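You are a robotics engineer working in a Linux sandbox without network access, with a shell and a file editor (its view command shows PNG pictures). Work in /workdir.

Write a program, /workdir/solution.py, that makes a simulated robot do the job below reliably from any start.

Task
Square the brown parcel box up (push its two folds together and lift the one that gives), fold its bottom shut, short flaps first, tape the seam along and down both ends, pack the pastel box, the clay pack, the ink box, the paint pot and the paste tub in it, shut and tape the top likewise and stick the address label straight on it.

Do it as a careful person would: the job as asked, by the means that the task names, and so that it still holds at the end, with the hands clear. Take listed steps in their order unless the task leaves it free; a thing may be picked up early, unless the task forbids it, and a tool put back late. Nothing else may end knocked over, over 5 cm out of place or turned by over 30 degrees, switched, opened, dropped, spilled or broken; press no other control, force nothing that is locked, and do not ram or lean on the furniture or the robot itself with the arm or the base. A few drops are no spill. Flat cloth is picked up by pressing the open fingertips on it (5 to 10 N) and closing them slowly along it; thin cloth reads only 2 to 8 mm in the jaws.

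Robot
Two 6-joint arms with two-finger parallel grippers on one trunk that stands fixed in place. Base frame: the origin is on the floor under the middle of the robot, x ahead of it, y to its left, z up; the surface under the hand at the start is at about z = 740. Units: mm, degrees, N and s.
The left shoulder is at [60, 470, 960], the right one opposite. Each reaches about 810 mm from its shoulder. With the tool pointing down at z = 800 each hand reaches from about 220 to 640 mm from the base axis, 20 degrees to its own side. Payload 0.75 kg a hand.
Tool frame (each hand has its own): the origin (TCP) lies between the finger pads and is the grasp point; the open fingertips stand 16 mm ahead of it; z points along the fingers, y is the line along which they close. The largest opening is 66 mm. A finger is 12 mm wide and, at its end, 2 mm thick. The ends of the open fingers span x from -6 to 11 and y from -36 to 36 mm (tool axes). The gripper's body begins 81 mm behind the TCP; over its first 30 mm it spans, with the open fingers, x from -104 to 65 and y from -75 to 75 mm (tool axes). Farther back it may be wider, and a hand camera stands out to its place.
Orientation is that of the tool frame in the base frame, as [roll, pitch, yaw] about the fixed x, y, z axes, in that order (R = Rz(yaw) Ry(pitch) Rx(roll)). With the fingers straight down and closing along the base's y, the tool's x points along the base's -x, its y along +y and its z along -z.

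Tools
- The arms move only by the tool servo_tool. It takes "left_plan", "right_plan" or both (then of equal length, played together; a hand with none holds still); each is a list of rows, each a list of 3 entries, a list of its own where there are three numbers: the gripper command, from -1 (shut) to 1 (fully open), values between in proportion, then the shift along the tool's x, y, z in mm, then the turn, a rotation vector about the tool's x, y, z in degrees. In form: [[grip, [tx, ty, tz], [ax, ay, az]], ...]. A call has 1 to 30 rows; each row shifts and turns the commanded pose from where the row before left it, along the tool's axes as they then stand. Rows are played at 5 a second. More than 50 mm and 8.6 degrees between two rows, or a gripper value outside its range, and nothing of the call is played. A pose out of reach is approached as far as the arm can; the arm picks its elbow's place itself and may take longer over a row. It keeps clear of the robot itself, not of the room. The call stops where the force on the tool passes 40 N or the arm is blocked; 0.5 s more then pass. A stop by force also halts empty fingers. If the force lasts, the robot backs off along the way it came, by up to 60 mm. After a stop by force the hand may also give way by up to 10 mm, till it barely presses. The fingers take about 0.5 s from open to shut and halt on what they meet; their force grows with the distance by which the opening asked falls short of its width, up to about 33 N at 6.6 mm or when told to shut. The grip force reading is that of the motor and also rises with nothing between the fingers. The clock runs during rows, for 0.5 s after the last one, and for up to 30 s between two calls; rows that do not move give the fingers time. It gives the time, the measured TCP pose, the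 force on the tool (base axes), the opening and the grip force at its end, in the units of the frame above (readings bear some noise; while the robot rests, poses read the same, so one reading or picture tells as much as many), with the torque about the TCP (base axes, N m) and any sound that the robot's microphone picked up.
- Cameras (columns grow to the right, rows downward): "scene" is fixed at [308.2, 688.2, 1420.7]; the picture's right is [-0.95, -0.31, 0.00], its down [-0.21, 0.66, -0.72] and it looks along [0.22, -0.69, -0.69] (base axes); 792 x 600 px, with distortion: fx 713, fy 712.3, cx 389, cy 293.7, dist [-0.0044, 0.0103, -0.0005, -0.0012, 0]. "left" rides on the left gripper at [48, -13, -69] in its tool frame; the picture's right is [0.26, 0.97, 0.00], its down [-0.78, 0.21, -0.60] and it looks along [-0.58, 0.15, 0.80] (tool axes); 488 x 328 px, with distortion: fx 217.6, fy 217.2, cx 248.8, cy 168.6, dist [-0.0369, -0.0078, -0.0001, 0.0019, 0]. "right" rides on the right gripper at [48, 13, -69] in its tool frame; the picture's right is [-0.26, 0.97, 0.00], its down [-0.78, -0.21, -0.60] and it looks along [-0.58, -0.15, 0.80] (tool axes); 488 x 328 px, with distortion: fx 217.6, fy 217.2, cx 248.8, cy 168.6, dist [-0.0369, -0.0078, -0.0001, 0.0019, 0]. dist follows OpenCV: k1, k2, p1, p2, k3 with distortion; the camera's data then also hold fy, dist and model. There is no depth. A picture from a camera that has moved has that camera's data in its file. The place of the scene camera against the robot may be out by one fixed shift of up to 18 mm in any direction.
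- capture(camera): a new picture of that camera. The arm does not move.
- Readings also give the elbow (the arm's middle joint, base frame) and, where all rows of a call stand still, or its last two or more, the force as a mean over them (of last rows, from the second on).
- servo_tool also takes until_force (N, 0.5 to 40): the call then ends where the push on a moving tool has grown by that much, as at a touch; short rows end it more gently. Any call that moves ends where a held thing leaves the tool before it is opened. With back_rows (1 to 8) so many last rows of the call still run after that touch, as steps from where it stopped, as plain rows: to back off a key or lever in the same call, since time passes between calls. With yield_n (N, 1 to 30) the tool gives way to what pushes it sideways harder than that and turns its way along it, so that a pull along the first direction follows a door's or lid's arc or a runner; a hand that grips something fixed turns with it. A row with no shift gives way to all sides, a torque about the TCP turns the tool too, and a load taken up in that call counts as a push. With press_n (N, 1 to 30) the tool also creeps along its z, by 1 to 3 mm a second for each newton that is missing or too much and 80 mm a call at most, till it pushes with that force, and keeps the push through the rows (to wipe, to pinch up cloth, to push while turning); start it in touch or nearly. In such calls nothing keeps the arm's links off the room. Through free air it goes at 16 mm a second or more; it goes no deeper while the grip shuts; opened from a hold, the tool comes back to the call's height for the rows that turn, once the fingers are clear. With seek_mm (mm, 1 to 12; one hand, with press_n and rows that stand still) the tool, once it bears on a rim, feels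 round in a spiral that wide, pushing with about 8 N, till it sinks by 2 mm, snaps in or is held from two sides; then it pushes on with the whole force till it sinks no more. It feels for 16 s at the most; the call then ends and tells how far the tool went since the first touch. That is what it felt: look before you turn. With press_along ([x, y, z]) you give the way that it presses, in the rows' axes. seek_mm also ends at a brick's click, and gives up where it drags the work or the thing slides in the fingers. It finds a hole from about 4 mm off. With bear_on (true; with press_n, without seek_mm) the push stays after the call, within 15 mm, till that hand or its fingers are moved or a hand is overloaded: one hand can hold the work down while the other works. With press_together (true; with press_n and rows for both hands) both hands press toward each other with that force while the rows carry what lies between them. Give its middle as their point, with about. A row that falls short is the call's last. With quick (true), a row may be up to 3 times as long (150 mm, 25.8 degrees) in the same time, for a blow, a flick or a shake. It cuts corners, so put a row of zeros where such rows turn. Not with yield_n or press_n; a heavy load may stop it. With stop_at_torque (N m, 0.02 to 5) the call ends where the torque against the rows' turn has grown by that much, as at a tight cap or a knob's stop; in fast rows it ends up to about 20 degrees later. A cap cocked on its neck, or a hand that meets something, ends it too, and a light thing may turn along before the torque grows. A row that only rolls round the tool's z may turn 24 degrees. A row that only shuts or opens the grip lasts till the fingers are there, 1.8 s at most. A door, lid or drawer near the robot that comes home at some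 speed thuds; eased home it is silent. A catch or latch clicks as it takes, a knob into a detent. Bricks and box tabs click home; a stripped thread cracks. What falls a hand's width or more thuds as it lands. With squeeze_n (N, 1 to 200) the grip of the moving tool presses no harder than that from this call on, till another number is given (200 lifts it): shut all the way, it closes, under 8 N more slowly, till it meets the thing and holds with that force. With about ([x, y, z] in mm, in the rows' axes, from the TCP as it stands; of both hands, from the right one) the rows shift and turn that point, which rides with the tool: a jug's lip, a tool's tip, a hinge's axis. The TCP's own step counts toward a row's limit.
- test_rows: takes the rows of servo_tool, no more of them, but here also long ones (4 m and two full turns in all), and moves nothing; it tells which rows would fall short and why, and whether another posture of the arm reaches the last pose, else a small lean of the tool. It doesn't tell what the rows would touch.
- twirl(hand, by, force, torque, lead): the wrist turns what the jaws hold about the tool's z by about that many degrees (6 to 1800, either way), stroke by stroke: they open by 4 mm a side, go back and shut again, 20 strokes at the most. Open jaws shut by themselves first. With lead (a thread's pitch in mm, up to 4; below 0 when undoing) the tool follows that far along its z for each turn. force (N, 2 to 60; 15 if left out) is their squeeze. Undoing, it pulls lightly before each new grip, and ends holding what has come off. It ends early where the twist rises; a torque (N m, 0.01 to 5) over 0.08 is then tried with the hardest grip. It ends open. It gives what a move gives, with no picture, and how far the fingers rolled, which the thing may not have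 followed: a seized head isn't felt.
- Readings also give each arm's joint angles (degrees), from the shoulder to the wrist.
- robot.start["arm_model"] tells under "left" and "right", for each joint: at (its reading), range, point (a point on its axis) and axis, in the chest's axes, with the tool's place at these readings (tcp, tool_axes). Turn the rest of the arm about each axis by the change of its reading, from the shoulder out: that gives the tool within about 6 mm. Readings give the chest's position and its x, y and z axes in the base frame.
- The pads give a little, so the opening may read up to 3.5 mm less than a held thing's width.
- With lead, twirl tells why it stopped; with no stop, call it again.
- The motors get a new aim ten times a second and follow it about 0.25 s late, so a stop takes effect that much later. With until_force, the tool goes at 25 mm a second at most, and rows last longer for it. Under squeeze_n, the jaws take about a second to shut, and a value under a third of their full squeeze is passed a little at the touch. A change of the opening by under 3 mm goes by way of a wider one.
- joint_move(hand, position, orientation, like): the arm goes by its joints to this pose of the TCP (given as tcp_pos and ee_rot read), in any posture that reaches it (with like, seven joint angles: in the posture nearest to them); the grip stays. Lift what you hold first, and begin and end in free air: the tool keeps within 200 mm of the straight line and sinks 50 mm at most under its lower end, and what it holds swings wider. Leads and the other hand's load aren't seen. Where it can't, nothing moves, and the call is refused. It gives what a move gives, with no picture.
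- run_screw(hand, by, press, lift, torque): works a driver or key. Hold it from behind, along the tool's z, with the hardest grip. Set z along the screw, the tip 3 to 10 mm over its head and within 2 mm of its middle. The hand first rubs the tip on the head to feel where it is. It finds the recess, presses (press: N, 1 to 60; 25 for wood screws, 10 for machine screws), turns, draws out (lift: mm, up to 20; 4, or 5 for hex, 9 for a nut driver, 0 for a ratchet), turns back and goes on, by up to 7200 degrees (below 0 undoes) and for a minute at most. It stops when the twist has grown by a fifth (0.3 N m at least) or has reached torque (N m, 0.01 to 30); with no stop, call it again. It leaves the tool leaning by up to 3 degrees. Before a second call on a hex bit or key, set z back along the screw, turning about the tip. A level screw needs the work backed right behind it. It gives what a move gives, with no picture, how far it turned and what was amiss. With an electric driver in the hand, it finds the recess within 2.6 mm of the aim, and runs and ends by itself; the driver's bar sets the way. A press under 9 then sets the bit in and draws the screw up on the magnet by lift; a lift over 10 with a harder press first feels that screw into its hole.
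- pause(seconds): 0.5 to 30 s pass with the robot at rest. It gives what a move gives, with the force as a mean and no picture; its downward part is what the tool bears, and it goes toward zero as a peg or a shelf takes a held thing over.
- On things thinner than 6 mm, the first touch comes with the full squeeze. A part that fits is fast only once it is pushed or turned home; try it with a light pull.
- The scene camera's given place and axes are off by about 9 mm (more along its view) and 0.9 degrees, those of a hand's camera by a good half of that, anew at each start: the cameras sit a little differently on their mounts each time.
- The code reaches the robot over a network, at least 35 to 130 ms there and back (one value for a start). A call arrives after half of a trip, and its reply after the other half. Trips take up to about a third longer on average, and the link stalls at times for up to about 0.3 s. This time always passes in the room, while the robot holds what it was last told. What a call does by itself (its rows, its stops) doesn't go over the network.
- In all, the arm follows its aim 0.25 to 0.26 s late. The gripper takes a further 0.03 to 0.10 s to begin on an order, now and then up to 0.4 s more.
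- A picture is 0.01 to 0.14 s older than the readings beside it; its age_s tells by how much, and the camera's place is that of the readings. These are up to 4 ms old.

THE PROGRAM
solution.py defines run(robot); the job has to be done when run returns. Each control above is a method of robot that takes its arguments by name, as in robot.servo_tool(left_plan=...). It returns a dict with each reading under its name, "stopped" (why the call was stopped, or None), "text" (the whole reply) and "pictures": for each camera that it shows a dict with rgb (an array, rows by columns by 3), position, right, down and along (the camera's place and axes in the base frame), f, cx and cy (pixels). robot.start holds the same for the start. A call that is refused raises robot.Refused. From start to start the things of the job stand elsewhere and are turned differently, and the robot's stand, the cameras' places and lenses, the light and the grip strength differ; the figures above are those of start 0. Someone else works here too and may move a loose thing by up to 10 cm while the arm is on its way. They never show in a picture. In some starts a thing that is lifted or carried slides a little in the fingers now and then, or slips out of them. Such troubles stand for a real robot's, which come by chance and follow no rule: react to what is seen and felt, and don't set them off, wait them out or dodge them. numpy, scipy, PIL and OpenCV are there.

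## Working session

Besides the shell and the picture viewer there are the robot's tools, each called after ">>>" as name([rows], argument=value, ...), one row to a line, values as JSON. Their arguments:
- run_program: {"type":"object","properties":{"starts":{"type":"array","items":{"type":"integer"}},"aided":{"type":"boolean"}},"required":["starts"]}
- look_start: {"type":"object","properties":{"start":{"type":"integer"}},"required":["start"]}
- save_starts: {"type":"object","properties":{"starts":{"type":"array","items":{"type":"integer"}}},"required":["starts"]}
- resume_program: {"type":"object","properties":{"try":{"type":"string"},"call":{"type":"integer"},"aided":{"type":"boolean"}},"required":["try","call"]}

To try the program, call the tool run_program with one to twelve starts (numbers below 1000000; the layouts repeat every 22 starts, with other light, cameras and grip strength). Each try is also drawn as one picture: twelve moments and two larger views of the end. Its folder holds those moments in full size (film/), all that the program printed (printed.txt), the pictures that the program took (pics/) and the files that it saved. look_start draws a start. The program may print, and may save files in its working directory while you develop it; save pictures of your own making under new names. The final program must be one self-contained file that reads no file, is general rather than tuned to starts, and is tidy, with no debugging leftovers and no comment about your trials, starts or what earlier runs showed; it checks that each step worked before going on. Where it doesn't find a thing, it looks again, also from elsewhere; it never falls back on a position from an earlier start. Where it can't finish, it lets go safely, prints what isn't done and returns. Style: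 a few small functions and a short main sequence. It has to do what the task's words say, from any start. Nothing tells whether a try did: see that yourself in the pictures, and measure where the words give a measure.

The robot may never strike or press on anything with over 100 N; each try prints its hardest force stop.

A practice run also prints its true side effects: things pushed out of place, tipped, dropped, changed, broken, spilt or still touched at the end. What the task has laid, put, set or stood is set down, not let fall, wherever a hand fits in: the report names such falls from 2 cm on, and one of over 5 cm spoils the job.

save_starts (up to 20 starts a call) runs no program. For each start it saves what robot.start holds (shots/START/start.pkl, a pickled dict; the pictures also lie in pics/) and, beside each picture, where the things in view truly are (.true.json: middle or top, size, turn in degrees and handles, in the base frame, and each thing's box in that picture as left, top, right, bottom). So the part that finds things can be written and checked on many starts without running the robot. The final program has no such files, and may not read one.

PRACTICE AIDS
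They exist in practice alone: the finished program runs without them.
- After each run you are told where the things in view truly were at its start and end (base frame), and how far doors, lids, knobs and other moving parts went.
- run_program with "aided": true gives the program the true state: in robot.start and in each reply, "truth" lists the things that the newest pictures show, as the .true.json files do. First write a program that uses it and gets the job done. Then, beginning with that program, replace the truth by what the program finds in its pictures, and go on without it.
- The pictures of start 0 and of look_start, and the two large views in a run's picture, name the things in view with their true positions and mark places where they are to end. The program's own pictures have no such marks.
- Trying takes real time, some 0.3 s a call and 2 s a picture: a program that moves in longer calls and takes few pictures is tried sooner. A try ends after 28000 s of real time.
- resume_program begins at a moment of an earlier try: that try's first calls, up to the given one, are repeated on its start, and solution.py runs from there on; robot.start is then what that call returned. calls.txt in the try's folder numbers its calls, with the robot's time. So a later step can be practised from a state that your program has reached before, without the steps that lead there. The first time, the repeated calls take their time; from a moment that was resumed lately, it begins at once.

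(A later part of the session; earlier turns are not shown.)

```bash
cd /workdir && cat src/g_pack.py src/z_main.py
```

```text
# ---------------------------------------------------------------- moving the box

PACKING, SHUTTING = Place(382, 26, -25), Place(403, -62, -31)


def between_hands(place, u, z, roll, pitch=40, off=0, force=0):
    """The open left fingers and the shut right ones on opposite long walls; the left ones steer the box's roll."""
    left = place.R @ frame(vec(0, -cos(pitch), -sin(pitch)), x=Z) @ Rz(roll)
    right = Rz(-8) @ frame(vec(0, cos(35), -sin(35)), x=Z)
    return {"left": tip(place(u, 83.4 + off + 6 * sin(pitch), z), left, OPEN, force * (Z / 16 - place.v)),
            "right": tip(place(u, -86.4 - off, z), right, SHUT, force * (Z / 16 + place.v))}


def clasp(bot, u, z, roll, force):
    box = bot.box
    bot.go(**between_hands(box, u, 190, roll, 35, off=45))
    bot.move(**between_hands(box, u, z, roll, off=15))
    bot.settle(*HANDS)
    bot.move(step=5, **together(between_hands(box, u, z, roll), between_hands(box, u, z, roll, force=force)))


def unclasp(bot, place, u, z, model=OPEN_BOX, height=BOTTOM):
    bot.move(step=8, **between_hands(place, u, z, 180, off=25))
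    bot.move(**between_hands(place, u, 220, 180, 32, off=70))
    bot.box = place
    find_box(bot, model, height)


def slide_box(bot, goal, model=OPEN_BOX, height=BOTTOM):
    z = 100 if model in (UPTURNED_BOX, UPTURNED_WALLS) else 55
    for _ in range(3):
        if bot.box.near(goal.pose, 14, 5):
            return
        clasp(bot, -15, z, 180, 6)
        bot.move(step=10, **between_hands(goal, -15, z, 180, force=6))
        unclasp(bot, goal, -15, z, model, height)
    if not bot.box.near(goal.pose, 25, 9):
        raise Trouble("the box does not slide")


def turn_over(bot):
    """turn the box over"""
    air = Place(425, -25, -28)
    clasp(bot, -35, 100, 0, 8)
    bot.move(step=15, swing=4, **together(between_hands(bot.box, -35, 160, 0, force=8), between_hands(air, 0, 175, 0, 0, force=8)))
    bot.move(swing=7.6, **together(*(between_hands(air, 0, 175, roll, 0, force=8) for roll in range(15, 181, 15))))
    bot.move(step=15, swing=4, **between_hands(PACKING, 35, 125, 180, force=8))
    bot.move(step=8, **between_hands(PACKING, 35, 61, 180, force=8))
    unclasp(bot, PACKING, 35, 61)
    slide_box(bot, PACKING)


# ---------------------------------------------------------------- packing

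UPRIGHT = np.diag([1., -1, -1])
OVER_TRAY = vec(510, 305, TABLE + 30)
OVER_GOODS = ((-50, 0, 290, 10), (0, 80, 240, 25), (-100, -20, 245, 25), (30, -20, 280, 15))


def colour_spots(view, good):
    return view.blobs(good.model.colour, good.model.groups(0, 0, 0)[0][:, 2].mean(), OVER_TRAY, 280)


def find_good(bot, good, first):
    """Look over the tray, and then straight at what seems to be the good, until two pictures agree."""
    def guesses(view):
        return [(*spot, yaw) for spot in colour_spots(view, good) for yaw in range(0, good.symmetry, 15)]
    target, bot.views = OVER_TRAY, []
    for k in range(first, first + 8):
        bot.views = look(bot, target, left=OVER_GOODS[k % 4]) + bot.views[:3]
        found = bot.eyes.locate(bot.views, good.model, guesses, (12, 12, 6))
        if found is not None:
            return Place(*found)
        glimpse = bot.eyes.locate(bot.views[:1], good.model, guesses, (12, 12, 6), 1, 6)
        if glimpse is not None:
            target = vec(glimpse[0], max(glimpse[1], 250), OVER_TRAY[2])
        elif k % 4 == 3:
            target = OVER_TRAY + vec(90, 0, 0) * (-1) ** (first + k // 4)
    raise Trouble(f"I cannot find the {good.name}")


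def grip_on(good, place, R):
    return place(0, 0, TRAY + good.size[2] - good.depth) - 14 * R[:, 2]


def choose_grip(good, place, others, box):
    """The tool axes that reach the good with least roll, clear of the others and the box, and turn least on the way."""
    options, packed = [], inverse("left", *over_spot(box, good, 1, 60)[:2])[5]
    for k in range(0, 360, good.symmetry):
        for roll in range(-30, 31, 6):
            R = Rz(place.yaw + k) @ Rx(roll) @ Ry(good.tool[1]) @ UPRIGHT
            p = grip_on(good, place, R)
            if min(margin("left", p, R), margin("left", p - 80 * R[:, 2], R), margin("left", p + 100 * Z, R)) > 6:
                parts = p + np.array([(52, -13, -60), (0, 36, 10), (0, -36, 10)]) @ R.T
                room = min([max(np.hypot(*(part - top)[:2]) - 35, part[2] - top[2]) for part in parts for top in others] + [20])
                bulk = box.local(p + np.vstack([BULK, BULK - 80 * Z]) @ R.T)
                gap = np.linalg.norm(np.maximum(np.abs(bulk) - (114, 84, BOTTOM), 0), axis=1).min() - 28
                options.append((abs(roll) + abs(inverse("left", p, R)[5] - packed) / 30 - room - 1.5 * min(gap, 25), R))
    if not options:
        raise Trouble(f"the {good.name} is out of reach")
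    return min(options, key=lambda option: option[0])[1]


def pick_good(bot, good, others, first_look):
    """Grip a good after a close last look, and lift it."""
    place = find_good(bot, good, first_look)
    tops = [vec(*spot, TABLE + TRAY + other.size[2]) for other in others for view in bot.views for spot in colour_spots(view, other)[:1]]
    R = choose_grip(good, place, tops, bot.box)
    p = grip_on(good, place, R) - 80 * R[:, 2]
    bot.go(left=To(p + 90 * Z, eased("left", p + 90 * Z, R), OPEN))
    bot.move(left=To(p, R))
    bot.settle("left")
    for back in (45, 0):
        found = bot.eyes.fit(bot.eyes.snap("left"), good.model, [place.pose], (6, 6, 3), 8)
        if found is None:
            raise Trouble(f"the {good.name} is no longer where it was")
        place, R = Place(*found), Rz(found[2] - place.yaw) @ R
        bot.move(step=12, left=To(grip_on(good, place, R) - back * R[:, 2], R))
    bot.settle("left")
    bot.grip("left", SHUT)
    check_hold(bot, good)
    bot.put_down["left"] = partial(put_back, bot, bot.aim("left"))
    bot.move(left=To(bot.aim("left").p + 40 * Z))
    bot.rise("left", 260)
    check_hold(bot, good)


def put_back(bot, grip):
    """Set what the left hand still holds down where it was gripped."""
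    above = vec(*grip.p[:2], TABLE + 260)
    bot.rise("left", 260)
    bot.go(left=To(above, eased("left", above, grip.R)))
    bot.move(step=15, left=[To(grip.p + 40 * Z, grip.R), grip])
    release(bot, "left")


def check_hold(bot, good):
    if not -6 < bot.width("left") - good.size[1] < 4:
        raise Trouble(f"the {good.name} is not in the fingers")


def over_spot(box, good, share, z):
    """The way point that holds a good z over the box's floor, and this share of the way from the middle to its spot."""
    R = box.R @ Rz(good.tool[0]) @ Ry(good.tool[1]) @ UPRIGHT
    p = box(share * good.spot[0], share * good.spot[1], 6 + z + good.size[2] - good.depth) - 14 * R[:, 2]
    return To(p, within_reach("left", p, R, 9))


WAY_IN = ((.45, 188), (.5, 140), (.72, 100), (.9, 60), (.97, 32))


def watch_box(bot):
    """The right camera checks that the box still stands where it is thought to."""
    found = bot.eyes.fit(bot.eyes.snap("right"), OPEN_BOX, [bot.box.pose], (12, 12, 4))
    if found is None or not bot.box.near(found, 14, 5):
        raise Trouble("the box is no longer where it was")


def put_in(bot, good):
    """Lower a good onto its spot; if it meets something on the way, try again a little to either side."""
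    way = [over_spot(bot.box, good, *at) for at in WAY_IN]
    high = way[0].p + vec(-10, 30, 45)
    high = To(high, within_reach("left", high, way[0].R, 9))
    bot.go(left=high)
    bot.move(left=way[0])
    bot.settle("left")
    bot.move(step=15, left=way[1:])
    bot.settle("left")
    for share in (1, 1.1, .9):
        bot.move(step=6, left=[over_spot(bot.box, good, share, z) for z in (30, 0)])
        if (bot.pose("left")[0] - bot.aim("left").p)[2] < 11:
            break
    else:
        raise Trouble(f"the {good.name} does not reach the floor of the box")
    check_hold(bot, good)
    del bot.put_down["left"]
    bot.grip("left", min(1, (good.size[1] + 12) / 33 - 1))
    bot.move(step=15, left=[*way[::-1], high])


def pack_good(bot, good, others, first_look):
    pick_good(bot, good, others, first_look)
    watch_box(bot)
    put_in(bot, good)


def stand_by(bot):
    bot.go(right=viewpoint("right", bot.box(0, 0, 370) + vec(-40, -310, 0), bot.box(0, 0, 120), 80))


def pack(bot):
    """pack the goods"""
    stand_by(bot)
    for k, good in enumerate(GOODS):
        for tries in range(5):
            if attempt(bot, pack_good, good, GOODS[k + 1:], tries, hands=["left"]):
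                break
            find_box(bot, OPEN_BOX, BOTTOM)
            stand_by(bot)
        else:
            raise Trouble(f"I cannot get the {good.name} into the box")


def to_shutting(bot):
    """slide the packed box to where both hands can shut it"""
    find_box(bot, OPEN_BOX, BOTTOM)
    slide_box(bot, SHUTTING)


# ---------------------------------------------------------------- the job

STEPS = (survey, make_room, open_up, stand_on_end, square_up, fold_bottom, tape_bottom, turn_over,
         pack, to_shutting, fold_top, tape_top, label, straighten_gun)


def run(robot):
    bot = Worker(robot)
    for done, step in enumerate(STEPS):
        try:
            step(bot)
        except (Trouble, robot.Refused) as trouble:
            let_go(bot, HANDS)
            print(f"Stopped: {trouble}. Not done: " + "; ".join(left.__doc__ for left in STEPS[done:]))
            return
    print("The parcel is packed, taped and labelled.")
```

```bash
cd /workdir && cat src/b_vision.py src/c_models.py src/d_look.py
```

```text
# ---------------------------------------------------------------- seeing

def ramp(value, low, high):
    return np.clip((value - low) / (high - low), 0, 1)


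# How much a pixel is of a colour, from log(red / green), log(green / blue) and its relative brightness.
COLOURS = {
    "purple": lambda a, b, light: ramp(b, -.1, -.35) * ramp(a, 0, .15),
    "green": lambda a, b, light: ramp(a, -.15, -.45) * ramp(b, .12, .3),
    "red": lambda a, b, light: ramp(a - b, .1, .5) * ramp(a, .35, .6) * ramp(b, -.3, -.1),
    "yellow": lambda a, b, light: ramp(b - a, .3, .6) * ramp(a, -.05, .1),
    "orange": lambda a, b, light: ramp(b, .5, .8) * ramp(a, .25, .4),
    "white": lambda a, b, light: ramp(a + b, .65, .4) * ramp(light, .5, .9),
    "black": lambda a, b, light: ramp(light, .42, .2),
    "dark": lambda a, b, light: ramp(np.log(light), -.5, -1.3),
}
PRINTED = ("purple", "green", "dark")


def fingers(p, R, width, length=1):
    """The two fingers as wedges, length times 36 mm back from their tips."""
    tips = np.array([(x, y, FINGERTIP) for x in (7.5, -2) for y in (.4, 2.2)])
    roots = np.array([(x, y, -20) for x in (16, -12.3) for y in (2.7, 14.7)])
    wedge = np.vstack([tips, tips + length * (roots - tips)]) + width / 2 * Y
    return [p + wedge * (1, side, 1) @ R.T for side in (-1, 1)]


class View:
    """One undistorted picture, with the camera's place and maps of its edges."""

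    def __init__(self, picture, camera):
        self.camera = camera
        self.f, self.c = vec(picture["f"], picture["fy"]), vec(picture["cx"], picture["cy"])
        K = np.array([[self.f[0], 0, self.c[0]], [0, self.f[1], self.c[1]], [0, 0, 1]])
        self.rgb = cv2.undistort(np.asarray(picture["rgb"]), K, vec(*picture["dist"]))
        self.eye = vec(*picture["position"])
        self.R = np.array([picture["right"], picture["down"], picture["along"]], float).T
        self.fix = np.zeros(6)      # shift and turn from the camera's given place to its true one
        self.log = np.log(self.rgb.astype(np.float32) + 8)
        self.covered = np.ones(self.rgb.shape[:2], np.uint8)
        self.covered[4:-4, 4:-4] = 0
        self.maps = {}

    def local(self, points, fix=None):
        fix = self.fix if fix is None else fix
        return (points - self.eye - fix[:3]) @ turn(fix[3:]) @ self.R

    def pixels(self, local):
        return local[..., :2] / np.maximum(local[..., 2:], 5) * self.f + self.c

    def ground(self, pixel, z):
        ray = turn(self.fix[3:]) @ self.R @ np.append((pixel - self.c) / self.f, 1)
        eye = self.eye + self.fix[:3]
        return eye + ray * (z - eye[2]) / min(ray[2], -.05)

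    def cover(self, pixels):
        hull = cv2.convexHull(np.clip(pixels, -3000, 3000).astype(np.int32))
        cv2.fillConvexPoly(self.covered, hull, 1)
        cv2.polylines(self.covered, [hull], True, 1, 10)

    def blobs(self, colour, z, centre, within):
        """Where the largest patches of a colour lie, if they are at height z."""
        patches = ((self.mask(colour) > .5) & (self.covered == 0)).astype(np.uint8)
        _, _, stats, middles = cv2.connectedComponentsWithStats(cv2.morphologyEx(patches, cv2.MORPH_CLOSE, np.ones((5, 5))))
        spots = [self.ground(middles[k], z)[:2] for k in 1 + np.argsort(-stats[1:, 4]) if stats[k, 4] > 100]
        return [spot for spot in spots if np.hypot(*(spot - centre[:2])) < within][:3]

    def colours(self, points):
        """Logarithms of red, green and blue at these points; not a number where they are hidden."""
        at = cell(self.covered, self.pixels(self.local(np.array(points))))
        return np.where(self.covered[at][:, None], np.nan, cv2.blur(self.log, (3, 3))[at])

    def mask(self, colour):
        red, green, blue = cv2.split(cv2.GaussianBlur(self.log, (0, 0), .8))
        light = np.exp(np.maximum(red, np.maximum(green, blue)))
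        mask = COLOURS[colour](red - green, green - blue, light / float(np.percentile(light[::4, ::4], 85))).astype(np.float32)
        letter = cv2.getStructuringElement(cv2.MORPH_ELLIPSE, (11, 11))
        return cv2.morphologyEx(mask, cv2.MORPH_CLOSE, letter) if colour in PRINTED else mask

    def edges(self, colour):
        """Edge strength every 15 degrees: of a colour's border, or with no colour of any step or dark line."""
        if colour not in self.maps:
            grey, blind = cv2.transform(self.log, np.ones((1, 3)) / 3), self.covered > 0
            image = self.mask(colour) if colour else cv2.transform(self.log, np.array([[1 / 3] * 3, [2, 0, -2], [3, -3, 0]]))
            slopes = [cv2.Sobel(cv2.GaussianBlur(image, (0, 0), .7), -1, *way, scale=.33) for way in ((1, 0), (0, 1))]
            bends = [cv2.Sobel(cv2.GaussianBlur(grey, (0, 0), .7), -1, *way, scale=.8) for way in ((2, 0), (1, 1), (0, 2))]
            maps = []
            for angle in range(0, 180, 15):
                c, s = cos(angle), sin(angle)
                line = np.zeros((11, 11), np.float32)
                line[tuple(np.rint(5 + np.outer((s, c), np.arange(-5, 6) / max(abs(s), abs(c)))).astype(int))] = 1 / 11
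                edge = cv2.filter2D(cv2.addWeighted(slopes[0], -s, slopes[1], c, 0), -1, line)
                if not colour:
                    valley = cv2.filter2D(s * s * bends[0] - 2 * s * c * bends[1] + c * c * bends[2], -1, line)
                    edge = np.maximum(np.sqrt(cv2.transform(edge * edge, np.ones((1, 3)))), valley)
                maps.append(edge)
            if colour:
                maps, half = [np.maximum(side * edge, 0) for side in (1, -1) for edge in maps], .35
            else:
                maps, half = [np.maximum(edge - .6 * maps[k - 6], 0) for k, edge in enumerate(maps)], .09
                robot = (self.mask("black") > .1) & (self.log[..., 0] - self.log[..., 2] < .35)
                robot = cv2.morphologyEx(robot.astype(np.uint8), cv2.MORPH_OPEN, np.ones((9, 9)))
                blind |= cv2.dilate(robot, np.ones((9, 9))) > 0
            self.maps[colour] = np.array([edge / (edge + half) * ~blind for edge in maps]), blind
        return self.maps[colour]


# A model gives convex groups of points for some numbers; their outlines are what is matched.
Model = namedtuple("Model", "groups colour chance good")
Match = namedtuple("Match", "x cov score quality seen")


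def outline(view, groups, fix):
    """Weights that cut the visible outlines into short pieces: pieces = weights @ all points."""
    points, rows, first = view.local(np.vstack(groups), fix), [], 0
    pick = np.eye(len(points))
    for group in groups:
        own = np.arange(first, first + len(group))
        first += len(group)
        ring = own if len(own) <= 4 else own[cv2.convexHull(view.pixels(points[own]).astype(np.float32),
                                                            returnPoints=False).ravel()]
        for i, j in zip(ring, np.roll(ring, -1)[:len(ring) - (len(ring) == 2)]):
            size = .06 * np.linalg.norm(points[i] + points[j]) / 2
            cuts = np.linspace(0, 1, 1 + max(1, round(np.linalg.norm(points[i] - points[j]) / size)))[:, None]
            cuts = pick[i] * (1 - cuts) + pick[j] * cuts
            rows += zip(cuts, cuts[1:])
    weights = np.array(rows)
    middles = weights.mean(1) @ points
    keep = middles[:, 2] > 25
    for quad in (view.local(group, fix) for group in groups if len(group) == 4):
        a, b = quad[1] - quad[0], quad[3] - quad[0]
        axes = np.linalg.inv([a, b, unit(np.cross(a, b))])
        eye, ends = -quad[0] @ axes, (middles - quad[0]) @ axes
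        behind = ends[:, 2] * np.sign(eye[2]) < -2.5
        through = eye + (ends - eye) * (abs(eye[2]) / (abs(eye[2]) + np.abs(ends[:, 2:])))
        keep &= ~(behind & (np.abs(through[:, :2] - .5) < .505).all(1))
    return weights[keep]


def linearise(view, model, x, weights):
    """The pieces in the camera's axes, and how they move with the model's and the camera's numbers."""
    def pieces(x):
        return weights @ view.local(np.vstack(model.groups(*x[:-6])), x[-6:])
    base = pieces(x)
    return base, np.array([pieces(x + .05 * e) - base for e in np.eye(len(x))]) / .05


def directions(view, pieces, maps):
    along = np.diff(view.pixels(pieces), axis=1)[:, 0] + 1e-9
    bins = np.rint(np.degrees(np.arctan2(along[:, 1], along[:, 0])) / 15).astype(int) % len(maps)
    return bins, along[:, ::-1] * (-1, 1) / np.linalg.norm(along, axis=1)[:, None]


def cell(image, pixels):
    rows, columns = image.shape[-2:]
    pixels = np.rint(pixels).astype(np.int32)
    return np.clip(pixels[..., 1], 0, rows - 1), np.clip(pixels[..., 0], 0, columns - 1)


def polish(view, model, x, mean, cov):
    """Draw the outline onto the nearest edges, weighed against what was known before."""
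    maps, blind = view.edges(model.colour)
    known = np.linalg.inv(cov)
    for round_, radius in enumerate((8, 6, 4, 3, 2, 2)):
        if round_ % 3 == 0:
            weights = outline(view, model.groups(*x[:-6]), x[-6:])
            if len(weights) < 4:
                return Match(x, cov, -1, 0, 0)
        pieces, slopes = linearise(view, model, x, weights)
        bins, normals = directions(view, pieces, maps)
        middles, steps = view.pixels(pieces.mean(1)), np.arange(-radius, radius + .1, .5)
        J = ((view.pixels(pieces.mean(1) + .05 * slopes.mean(2)) - middles) * normals).sum(2).T / .05
        probe = middles[:, None] + steps[:, None] * normals[:, None]
        strength = map_coordinates(maps, [bins[:, None] + 0 * steps, probe[..., 1], probe[..., 0]], order=1)
        pull = strength ** 4 * np.exp(-1.5 * (steps / radius) ** 2) + 1e-9
        pull *= np.abs(steps - steps[pull.argmax(1), None]) <= 1.5
        offset, seen = pull @ steps / pull.sum(1), ~blind[cell(blind, middles)]
        trust = seen * ramp(strength.max(1), .15, .55) ** 2 / (1 + (2.5 * offset / radius) ** 2) / max(1.5, radius / 2) ** 2
        information = known + J.T * trust @ J
        x = x + np.linalg.solve(information, J.T @ (trust * offset) + known @ (mean - x))
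    on_edge = strength[seen][:, np.abs(steps) <= 1].max(1)
    score = (on_edge - model.chance).sum() - .1 * (x - mean) @ known @ (x - mean)
    return Match(x, np.linalg.inv(information), score, on_edge.sum() / max(seen.sum(), 1), seen.sum())


def match(view, model, means, cov):
    """The best fit of a model near any of the means (its own numbers, then the camera's six)."""
    maps, blind = view.edges(model.colour)
    wide = np.array([((cv2.blur(cv2.dilate(edge, np.ones((5, 5))), (5, 5)) - model.chance) * ~blind)[::2, ::2] for edge in maps])
    draws = np.random.default_rng(0).normal(size=(2000, len(cov))) * np.linspace(0, 1, 2000)[:, None] ** .2
    steps, starts = draws @ np.linalg.cholesky(cov).T, []
    for mean in means:
        weights = outline(view, model.groups(*mean[:-6]), mean[-6:])
        pieces, slopes = linearise(view, model, mean, weights[::1 + len(weights) // 110])
        middles = np.concatenate([view.pixels(pieces.mean(1) + np.tensordot(some, slopes.mean(2), 1)).astype(np.float32)
                                  for some in np.split(steps, 50)])
        scores = wide[(directions(view, pieces, maps)[0], *cell(wide, middles / 2))].sum(1) - .1 * (draws ** 2).sum(1)
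        for _ in range(4 if len(pieces) else 0):
            best = scores.argmax()
            starts.append((scores[best] * len(weights) / len(pieces), mean + steps[best], mean))
            scores[np.abs(middles[:, ::5] - middles[best, ::5]).mean((1, 2)) < 3] = -np.inf
    starts = sorted(starts, key=lambda start: -start[0])[:5]
    fits = [(polish(view, model, x, mean, cov), mean) for _, x, mean in starts]
    return max(fits, key=lambda fit: fit[0].score, default=(Match(means[0], cov, -1, 0, 0), means[0]))


# What is learnt about each arm (joint offsets, shift of its foot, shift and turn of its camera) and the scene camera.
ARM_DOUBT = (.5, .7, .7, 2, 2, 2, 7, 7, 7, 3, 3, 3, .35, .35, .35)
SLOTS = {"left": slice(0, 15), "right": slice(15, 30), "scene": slice(30, 36)}
PLAY = np.diag(vec(1, 1, 1, .25, .25, .25) ** 2)


class Eyes:
    """Finds things in pictures, and learns from each find where the arms and cameras truly are."""

    def __init__(self, arms):
        self.arms = arms
        self.state, self.cov = np.zeros(36), np.diag(vec(*ARM_DOUBT, *ARM_DOUBT, 12, 12, 12, .6, .6, .6) ** 2)
        for hand in HANDS:
            p = vec(420, -SIDE[hand] * 120, 850)
            link = np.zeros((3, 36))
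            link[:, SLOTS[hand]][:, :9] = np.hstack([jacobian(hand, inverse(hand, p, DOWN), p)[:3], np.eye(3)])
            self.cov = np.linalg.inv(np.linalg.inv(self.cov) + link.T @ link / 5 ** 2)

    def snap(self, camera, cover=True):
        view = View(self.arms.robot.capture(camera=camera)["pictures"][camera], camera)
        link = np.eye(6)
        if camera in HANDS:
            p, R = self.arms.read(camera)
            link = np.hstack([jacobian(camera, inverse(camera, p, R), view.eye), np.eye(6, 3), block_diag(R, R)])
            mount = block_diag(R, R) @ self.state[SLOTS[camera]][9:]
            for finger in fingers(p, R, self.arms.width(camera), 2.1) if cover else ():
                view.cover(view.pixels(view.local(finger, mount)))
        view.link = np.zeros((6, 36))
        view.link[:, SLOTS[camera]] = link
        view.fix, view.play = view.link @ self.state[:36], PLAY
        return view

    def learn_mount(self, hand):
        """Where the camera sits on the hand, from where it shows the open fingers."""
        view = self.snap(hand, cover=False)
        view.link[:, SLOTS[hand]][:, :9] = 0
        view.play = PLAY / 100
        shape = fingers(*self.arms.read(hand), self.arms.width(hand))
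        return self.fit(view, Model(lambda: shape, "black", .2, .36), [()], ()) is not None

    def believe(self, state, cov):
        self.state, self.cov = state.copy(), cov
        for hand, arm in self.arms.arm.items():
            arm.offsets, arm.shift = np.split(state[SLOTS[hand]][:9].copy(), [6])

    def forget(self, doubt=()):
        """Drop the thing last followed, and make room for another with this doubt."""
        self.state = np.append(self.state[:36], np.zeros(len(doubt)))
        self.cov = block_diag(self.cov[:36, :36], *np.square(doubt))

    def fit(self, view, model, guesses=None, doubt=None, least=12):
        """Find a model near one of the guesses, or with none the thing last found. Gives its numbers or None."""
        if guesses is not None:
            self.forget(doubt)
        count = len(self.state) - 36
        link = np.roll(block_diag(view.link, np.eye(count)), count, axis=0)
        cov = link @ self.cov @ link.T + block_diag(np.zeros((count, count)), view.play)
        means = [np.append(guess, view.link @ self.state[:36]) for guess in ([self.state[36:]] if guesses is None else guesses)]
        if not means:
            return None
        found, mean = match(view, model, means, cov)
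        self.last = found
        if found.quality < model.good or found.seen < least:
            return None
        gain = self.cov @ link.T @ np.linalg.inv(cov)
        self.state[36:] = mean[:-6]
        self.believe(self.state + gain @ (found.x - mean), self.cov - gain @ (cov - found.cov) @ gain.T)
        view.fix = found.x[-6:]
        return self.state[36:].copy()

    def vote(self, views, model, guesses, doubt):
        """The one guess that most views lead to, for a thing that has parts which look alike."""
        state, cov, finds = self.state, self.cov, []
        for view in views:
            finds.append(self.fit(view, model, guesses, doubt))
            self.believe(state, cov)
        finds = [found for found in finds if found is not None]
        return sorted(finds, key=lambda found: np.abs(np.subtract(finds, found)).sum())[:1]

    def locate(self, views, model, guesses, doubt, agree=2, least=12):
        """Find a model in at least so many of the views. Gives its numbers or None."""
        state, cov = self.state, self.cov
        for first in views[:len(views) - agree + 1]:
            if self.fit(first, model, guesses(first) if callable(guesses) else guesses, doubt, least) is not None:
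                if 1 + sum(self.fit(view, model) is not None for view in views if view is not first) >= agree:
                    return self.state[36:].copy()
            self.believe(state, cov)
        return None


# ---------------------------------------------------------------- the things

def cuboid(length, width, low, high, x=0, y=0):
    return np.array([(x + i * length / 2, y + j * width / 2, z) for i in (-1, 1) for j in (-1, 1) for z in (low, high)])


def drum(diameter, low, high, x=0, y=0):
    return np.array([(x + diameter / 2 * cos(a), y + diameter / 2 * sin(a), z)
                     for a in range(0, 360, 24) for z in (low, high)])


def on_table(*groups):
    return lambda *pose: Place(*pose).carry(groups)


def flat_lines(short=123, long=126, hinge=42, long_hinge=46, left=111, crease=-50, right=-270, rise=0):
    """Edges and creases of the flat box, from the middle of its lower long wall."""
    lines = [((-long, left, 6), (long, left, 6)), ((-long, right, 9), (long, right, 9)),
             ((-long, crease, 12 + rise), (long, crease, 12 + rise))]
    lines += [((side * x, left, 7), (side * x, crease, 12 + rise)) for side in (-1, 1) for x in (short, hinge)]
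    return lines + [((side * x, crease, 12 + rise), (side * x, right, 11)) for side in (-1, 1) for x in (long, long_hinge)]


FLAT_BOX = Model(on_table(*flat_lines()), None, .25, .38)

ON_END = np.array([-Z, X, -Y]).T    # turns the lying box so that its bottom flaps point up


def tube(angle, low=-126, high=126):
    """Walls and creases of the box about its middle, its walls meeting at this angle."""
    corners = [(i * 111.7 + k * 81.7 * cos(angle), k * 81.7 * sin(angle)) for i, k in ((1, 1), (-1, 1), (-1, -1), (1, -1))]
    groups = []
    for a, b, end in zip(corners, corners[1:] + corners[:1], (126, 122.5) * 2):
        groups.append([(*a, max(low, -end)), (*b, max(low, -end)), (*b, min(high, end)), (*a, min(high, end))])
        groups += [[(*a, z), (*b, z)] for z in (80 - end, end - 80) if low + 10 < z < high - 10]
    return [np.array(group) for group in groups]


def lying_middle(angle):
    return vec(0, -81.7 * cos(angle), 1.7 + 81.7 * sin(angle))


def lying(x, y, yaw, angle):
    return Place(x, y, yaw).carry([group @ ON_END + lying_middle(angle) for group in tube(angle)])


def standing(x, y, yaw, angle):
    return Place(x, y, yaw).carry([group + 126 * Z for group in tube(angle)])


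def lid(z, *seams):
    """The shut flaps, and lines along them."""
    return [cuboid(226, 166, z, z)[[0, 2, 6, 4]], *([(-113, v, z), (113, v, z)] for v in seams)]


BOTTOM, TOP = 176, 95       # heights of the shut flaps: standing on its open top, and shut all round
LYING_BOX = Model(lying, None, .25, .38)
STANDING_BOX = Model(standing, None, .25, .38)
UPTURNED_WALLS = Model(on_table(*(126 * Z - group for group in tube(90, -46))), None, .25, .36)
WALLS = Model(on_table(*(group + 48 * Z for group in tube(90, -48, 44))), None, .25, .36)
UPTURNED_BOX = Model(on_table(*(126 * Z - group for group in tube(90, -48)), *lid(BOTTOM, -24, 24)), None, .25, .38)
OPEN_BOX = Model(on_table(*(group + 48 * Z for group in tube(90, -48))), None, .25, .38)
PARCEL = Model(on_table(*(group + 48 * Z for group in tube(90, -48, 46)), *lid(TOP, -24, 24)), None, .25, .38)

TRAY = 6    # height of the tray's floor
Good = namedtuple("Good", "name size model symmetry depth spot tool")


def good(name, colour, size, lid, depth, spot, tool):
    """Depth of the grip, spot in the box, and the tool's heading and pitch there."""
    shape = drum(size[0], TRAY + size[2] - lid, TRAY + size[2]) if lid else cuboid(*size[:2], TRAY, TRAY + size[2])
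    symmetry = 15 if lid else 90 if size[0] == size[1] else 180
    return Good(name, size, Model(on_table(shape), colour, .2, .38), symmetry, depth, spot, tool)


GOODS = (good("pastel box", "purple", (100, 52, 22), 0, 12, (-16, -13), (133, 20)),
         good("clay pack", "green", (85, 40, 28), 0, 14, (59, 31), (-137, 28)),
         good("ink box", "dark", (42, 42, 55), 0, 16, (73, -44), (136, 36)),
         good("paint pot", "red", (40, 40, 46), 12, 16, (-74, 47), (-46, 36)),
         good("paste tub", "yellow", (46, 46, 36), 12, 14, (-74, -43), (44, 33)))

LABEL = Model(on_table(cuboid(114, 76, 75, 75.2)), "white", .2, .45)
STUCK_LABEL = Model(on_table(cuboid(114, 76, TOP, TOP + .2)), "white", .2, .45)
GUN = Model(on_table(drum(72, 55.8, 56, 37, 10.3), cuboid(127, 20.5, 16.5, 41.5, -87.5, -17)), "red", .2, .45)


# ---------------------------------------------------------------- looking

class Worker(Arms):
    """The arms, the eyes and what is known of the job."""

    def __init__(self, robot):
        super().__init__(robot)
        self.box = self.room = self.angle = self.gun = self.gun_home = self.skew = self.aside = None
        self.views, self.put_down = [], {}

    def note(self, *what):
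        pass


def release(bot, hand):
    bot.grip(hand, min(OPEN, bot.width(hand) / 33 - .4))
    bot.move(step=12, **{hand: To(bot.aim(hand).p - 30 * bot.aim(hand).R[:, 2], push=NONE)})


def let_go(bot, hands):
    """Put down what the hands hold, open them and lift them clear."""
    for hand in sorted(hands, reverse=True):
        for _ in range(4):
            if bot.width(hand) < 10:
                bot.put_down.pop(hand, None)
            with suppress(Trouble, bot.robot.Refused):
                bot.put_down.get(hand, partial(release, bot, hand))()
                bot.put_down.pop(hand, None)
                bot.rise(hand, 285)
                break


def attempt(bot, act, *args, hands=HANDS):
    """Tells whether an act went through. If not, the hands have let go, ready for another look."""
    try:
        act(bot, *args)
    except Trouble as trouble:
        print(f"Letting go to look again: {trouble}.")
        let_go(bot, hands)
        if bot.put_down:
            raise
        return False
    return True


def park(hand):
    return To(vec(320, -SIDE[hand] * 330, 1040), DOWN, OPEN)


def viewpoint(hand, eye, target, top):
    """The way point that puts the camera at eye, aimed at the target, with about this heading at the picture's top."""
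    side = SIDE[hand]
    camera = frame(vec(-.58, -.15 * side, .8), x=vec(-.26 * side, .97, 0))
    for spot in np.linspace(eye, vec(380, -side * 200, 1030), 8):
        for roll in sorted(range(-180, 180, 10), key=abs):
            R = frame(target - spot, y=-vec(cos(top), sin(top), 0)) @ Rz(roll) @ Rx(-10) @ camera.T
            p = spot - R @ vec(48, 13 * side, -69)
            if margin(hand, p, R) > 12 and all(x > 220 or z > 900 for x, _, z in p + BULK @ R.T):
                return To(p, R, OPEN)
    raise Trouble(f"the {hand} camera cannot look at {np.round(target)}")


def look(bot, target, **spots):
    """Pictures of the target from spots given as x, y, z from it and the heading at the picture's top."""
    bot.go(**{hand: viewpoint(hand, target + spot[:3], target, spot[3]) for hand, spot in spots.items()})
    bot.rest()
    return [bot.eyes.snap(hand) for hand in spots]


def find(bot, name, model, guesses, doubt, target, rounds, agree=2):
    """Look from one round of spots after the other, and ever wider, until enough pictures agree on where the thing is."""
    bot.views = []
    for spots in rounds:
        wide = bot.views and not callable(guesses)
        bot.views = look(bot, target, **spots) + bot.views
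        found = bot.eyes.locate(bot.views, model, guesses, doubt, agree)
        if found is None and wide:
            found = bot.eyes.locate(bot.views, model, around(guesses), doubt, agree + 1)
        if found is not None:
            return found
    raise Trouble(f"I cannot find the {name}")


def around(guesses):
    """Guesses for a thing that has been pushed away from where it was."""
    steps = [(x, y, yaw) for x in range(-90, 91, 45) for y in range(-90, 91, 45) for yaw in (-12, 0, 12)]
    return [(*np.add(guess[:3], step), *guess[3:]) for guess in guesses[len(guesses) // 2:][:1] for step in steps]


def both(x, y, z, top):
    """A spot for the left camera and its mirror image for the right one."""
    return {"left": (x, y, z, top), "right": (x, -y, z, -top)}


FROM_ABOVE = (both(-30, 150, 330, -20), both(-110, 190, 290, -90), both(30, 140, 290, -50))
FROM_BESIDE = (both(-70, 220, 240, -70), both(10, 210, 260, -90), both(-120, 170, 260, -55))


def find_flat_box(bot, guesses):
    bot.box = Place(*find(bot, "flat box", FLAT_BOX, guesses, (25, 25, 6), Place(*guesses[-1])(0, -90, 0), FROM_ABOVE))


def find_tube(bot, model, angles):
    """Look again for the opened box, which should lie or stand about where it was left."""
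    target, rounds = (bot.box(0, -60, 40), FROM_ABOVE) if model is LYING_BOX else (bot.box(0, 0, 160), FROM_BESIDE)
    guesses = [(*bot.box.pose, angle) for angle in angles]
    *pose, bot.angle = find(bot, "opened box", model, guesses, (16, 16, 5, 4), target, rounds)
    bot.box = Place(*pose)


def find_box(bot, model, height):
    """Look again for the squared box."""
    bot.box = Place(*find(bot, "box", model, [bot.box.pose], (16, 16, 5), bot.box(0, 0, height - 30), FROM_BESIDE))


def find_gun(bot):
    target = vec(500, -400, 770) if bot.gun is None else bot.gun(0, 0, 30)
    rounds = [{"right": spot} for spot in ((-40, 0, 290, 0), (-100, 60, 300, -30), (-20, -60, 280, 40))]

    def guesses(view):
        return [(*(hub - Rz(yaw)[:2, :2] @ (37, 10)), yaw)
                for hub in view.blobs("red", TABLE + 56, target, 230) for yaw in range(-45, 46, 15)]
    bot.gun = Place(*find(bot, "tape gun", GUN, guesses, (10, 10, 6), target, rounds, 1))


def survey(bot):
    """find the box and the tape gun"""
    unlearnt = [hand for hand in HANDS if not bot.eyes.learn_mount(hand)]
    bot.go(left=park("left"), right=park("right"))
    find_gun(bot)
    views, guesses = [], [(455, y, yaw) for y in (-80, 10) for yaw in range(-42, 43, 12)]
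    for spots in FROM_ABOVE[::-1]:
        views += look(bot, vec(455, -100, TABLE), **spots)
        unlearnt = [hand for hand in unlearnt if not bot.eyes.learn_mount(hand)]
    likeliest = bot.eyes.vote(views, FLAT_BOX, guesses, (35, 35, 5))
    found = bot.eyes.locate(views[::-1], FLAT_BOX, likeliest, (25, 25, 5))
    if found is None:
        find_flat_box(bot, guesses + [(455, 0, 0)])
    else:
        bot.box = Place(*found)
```

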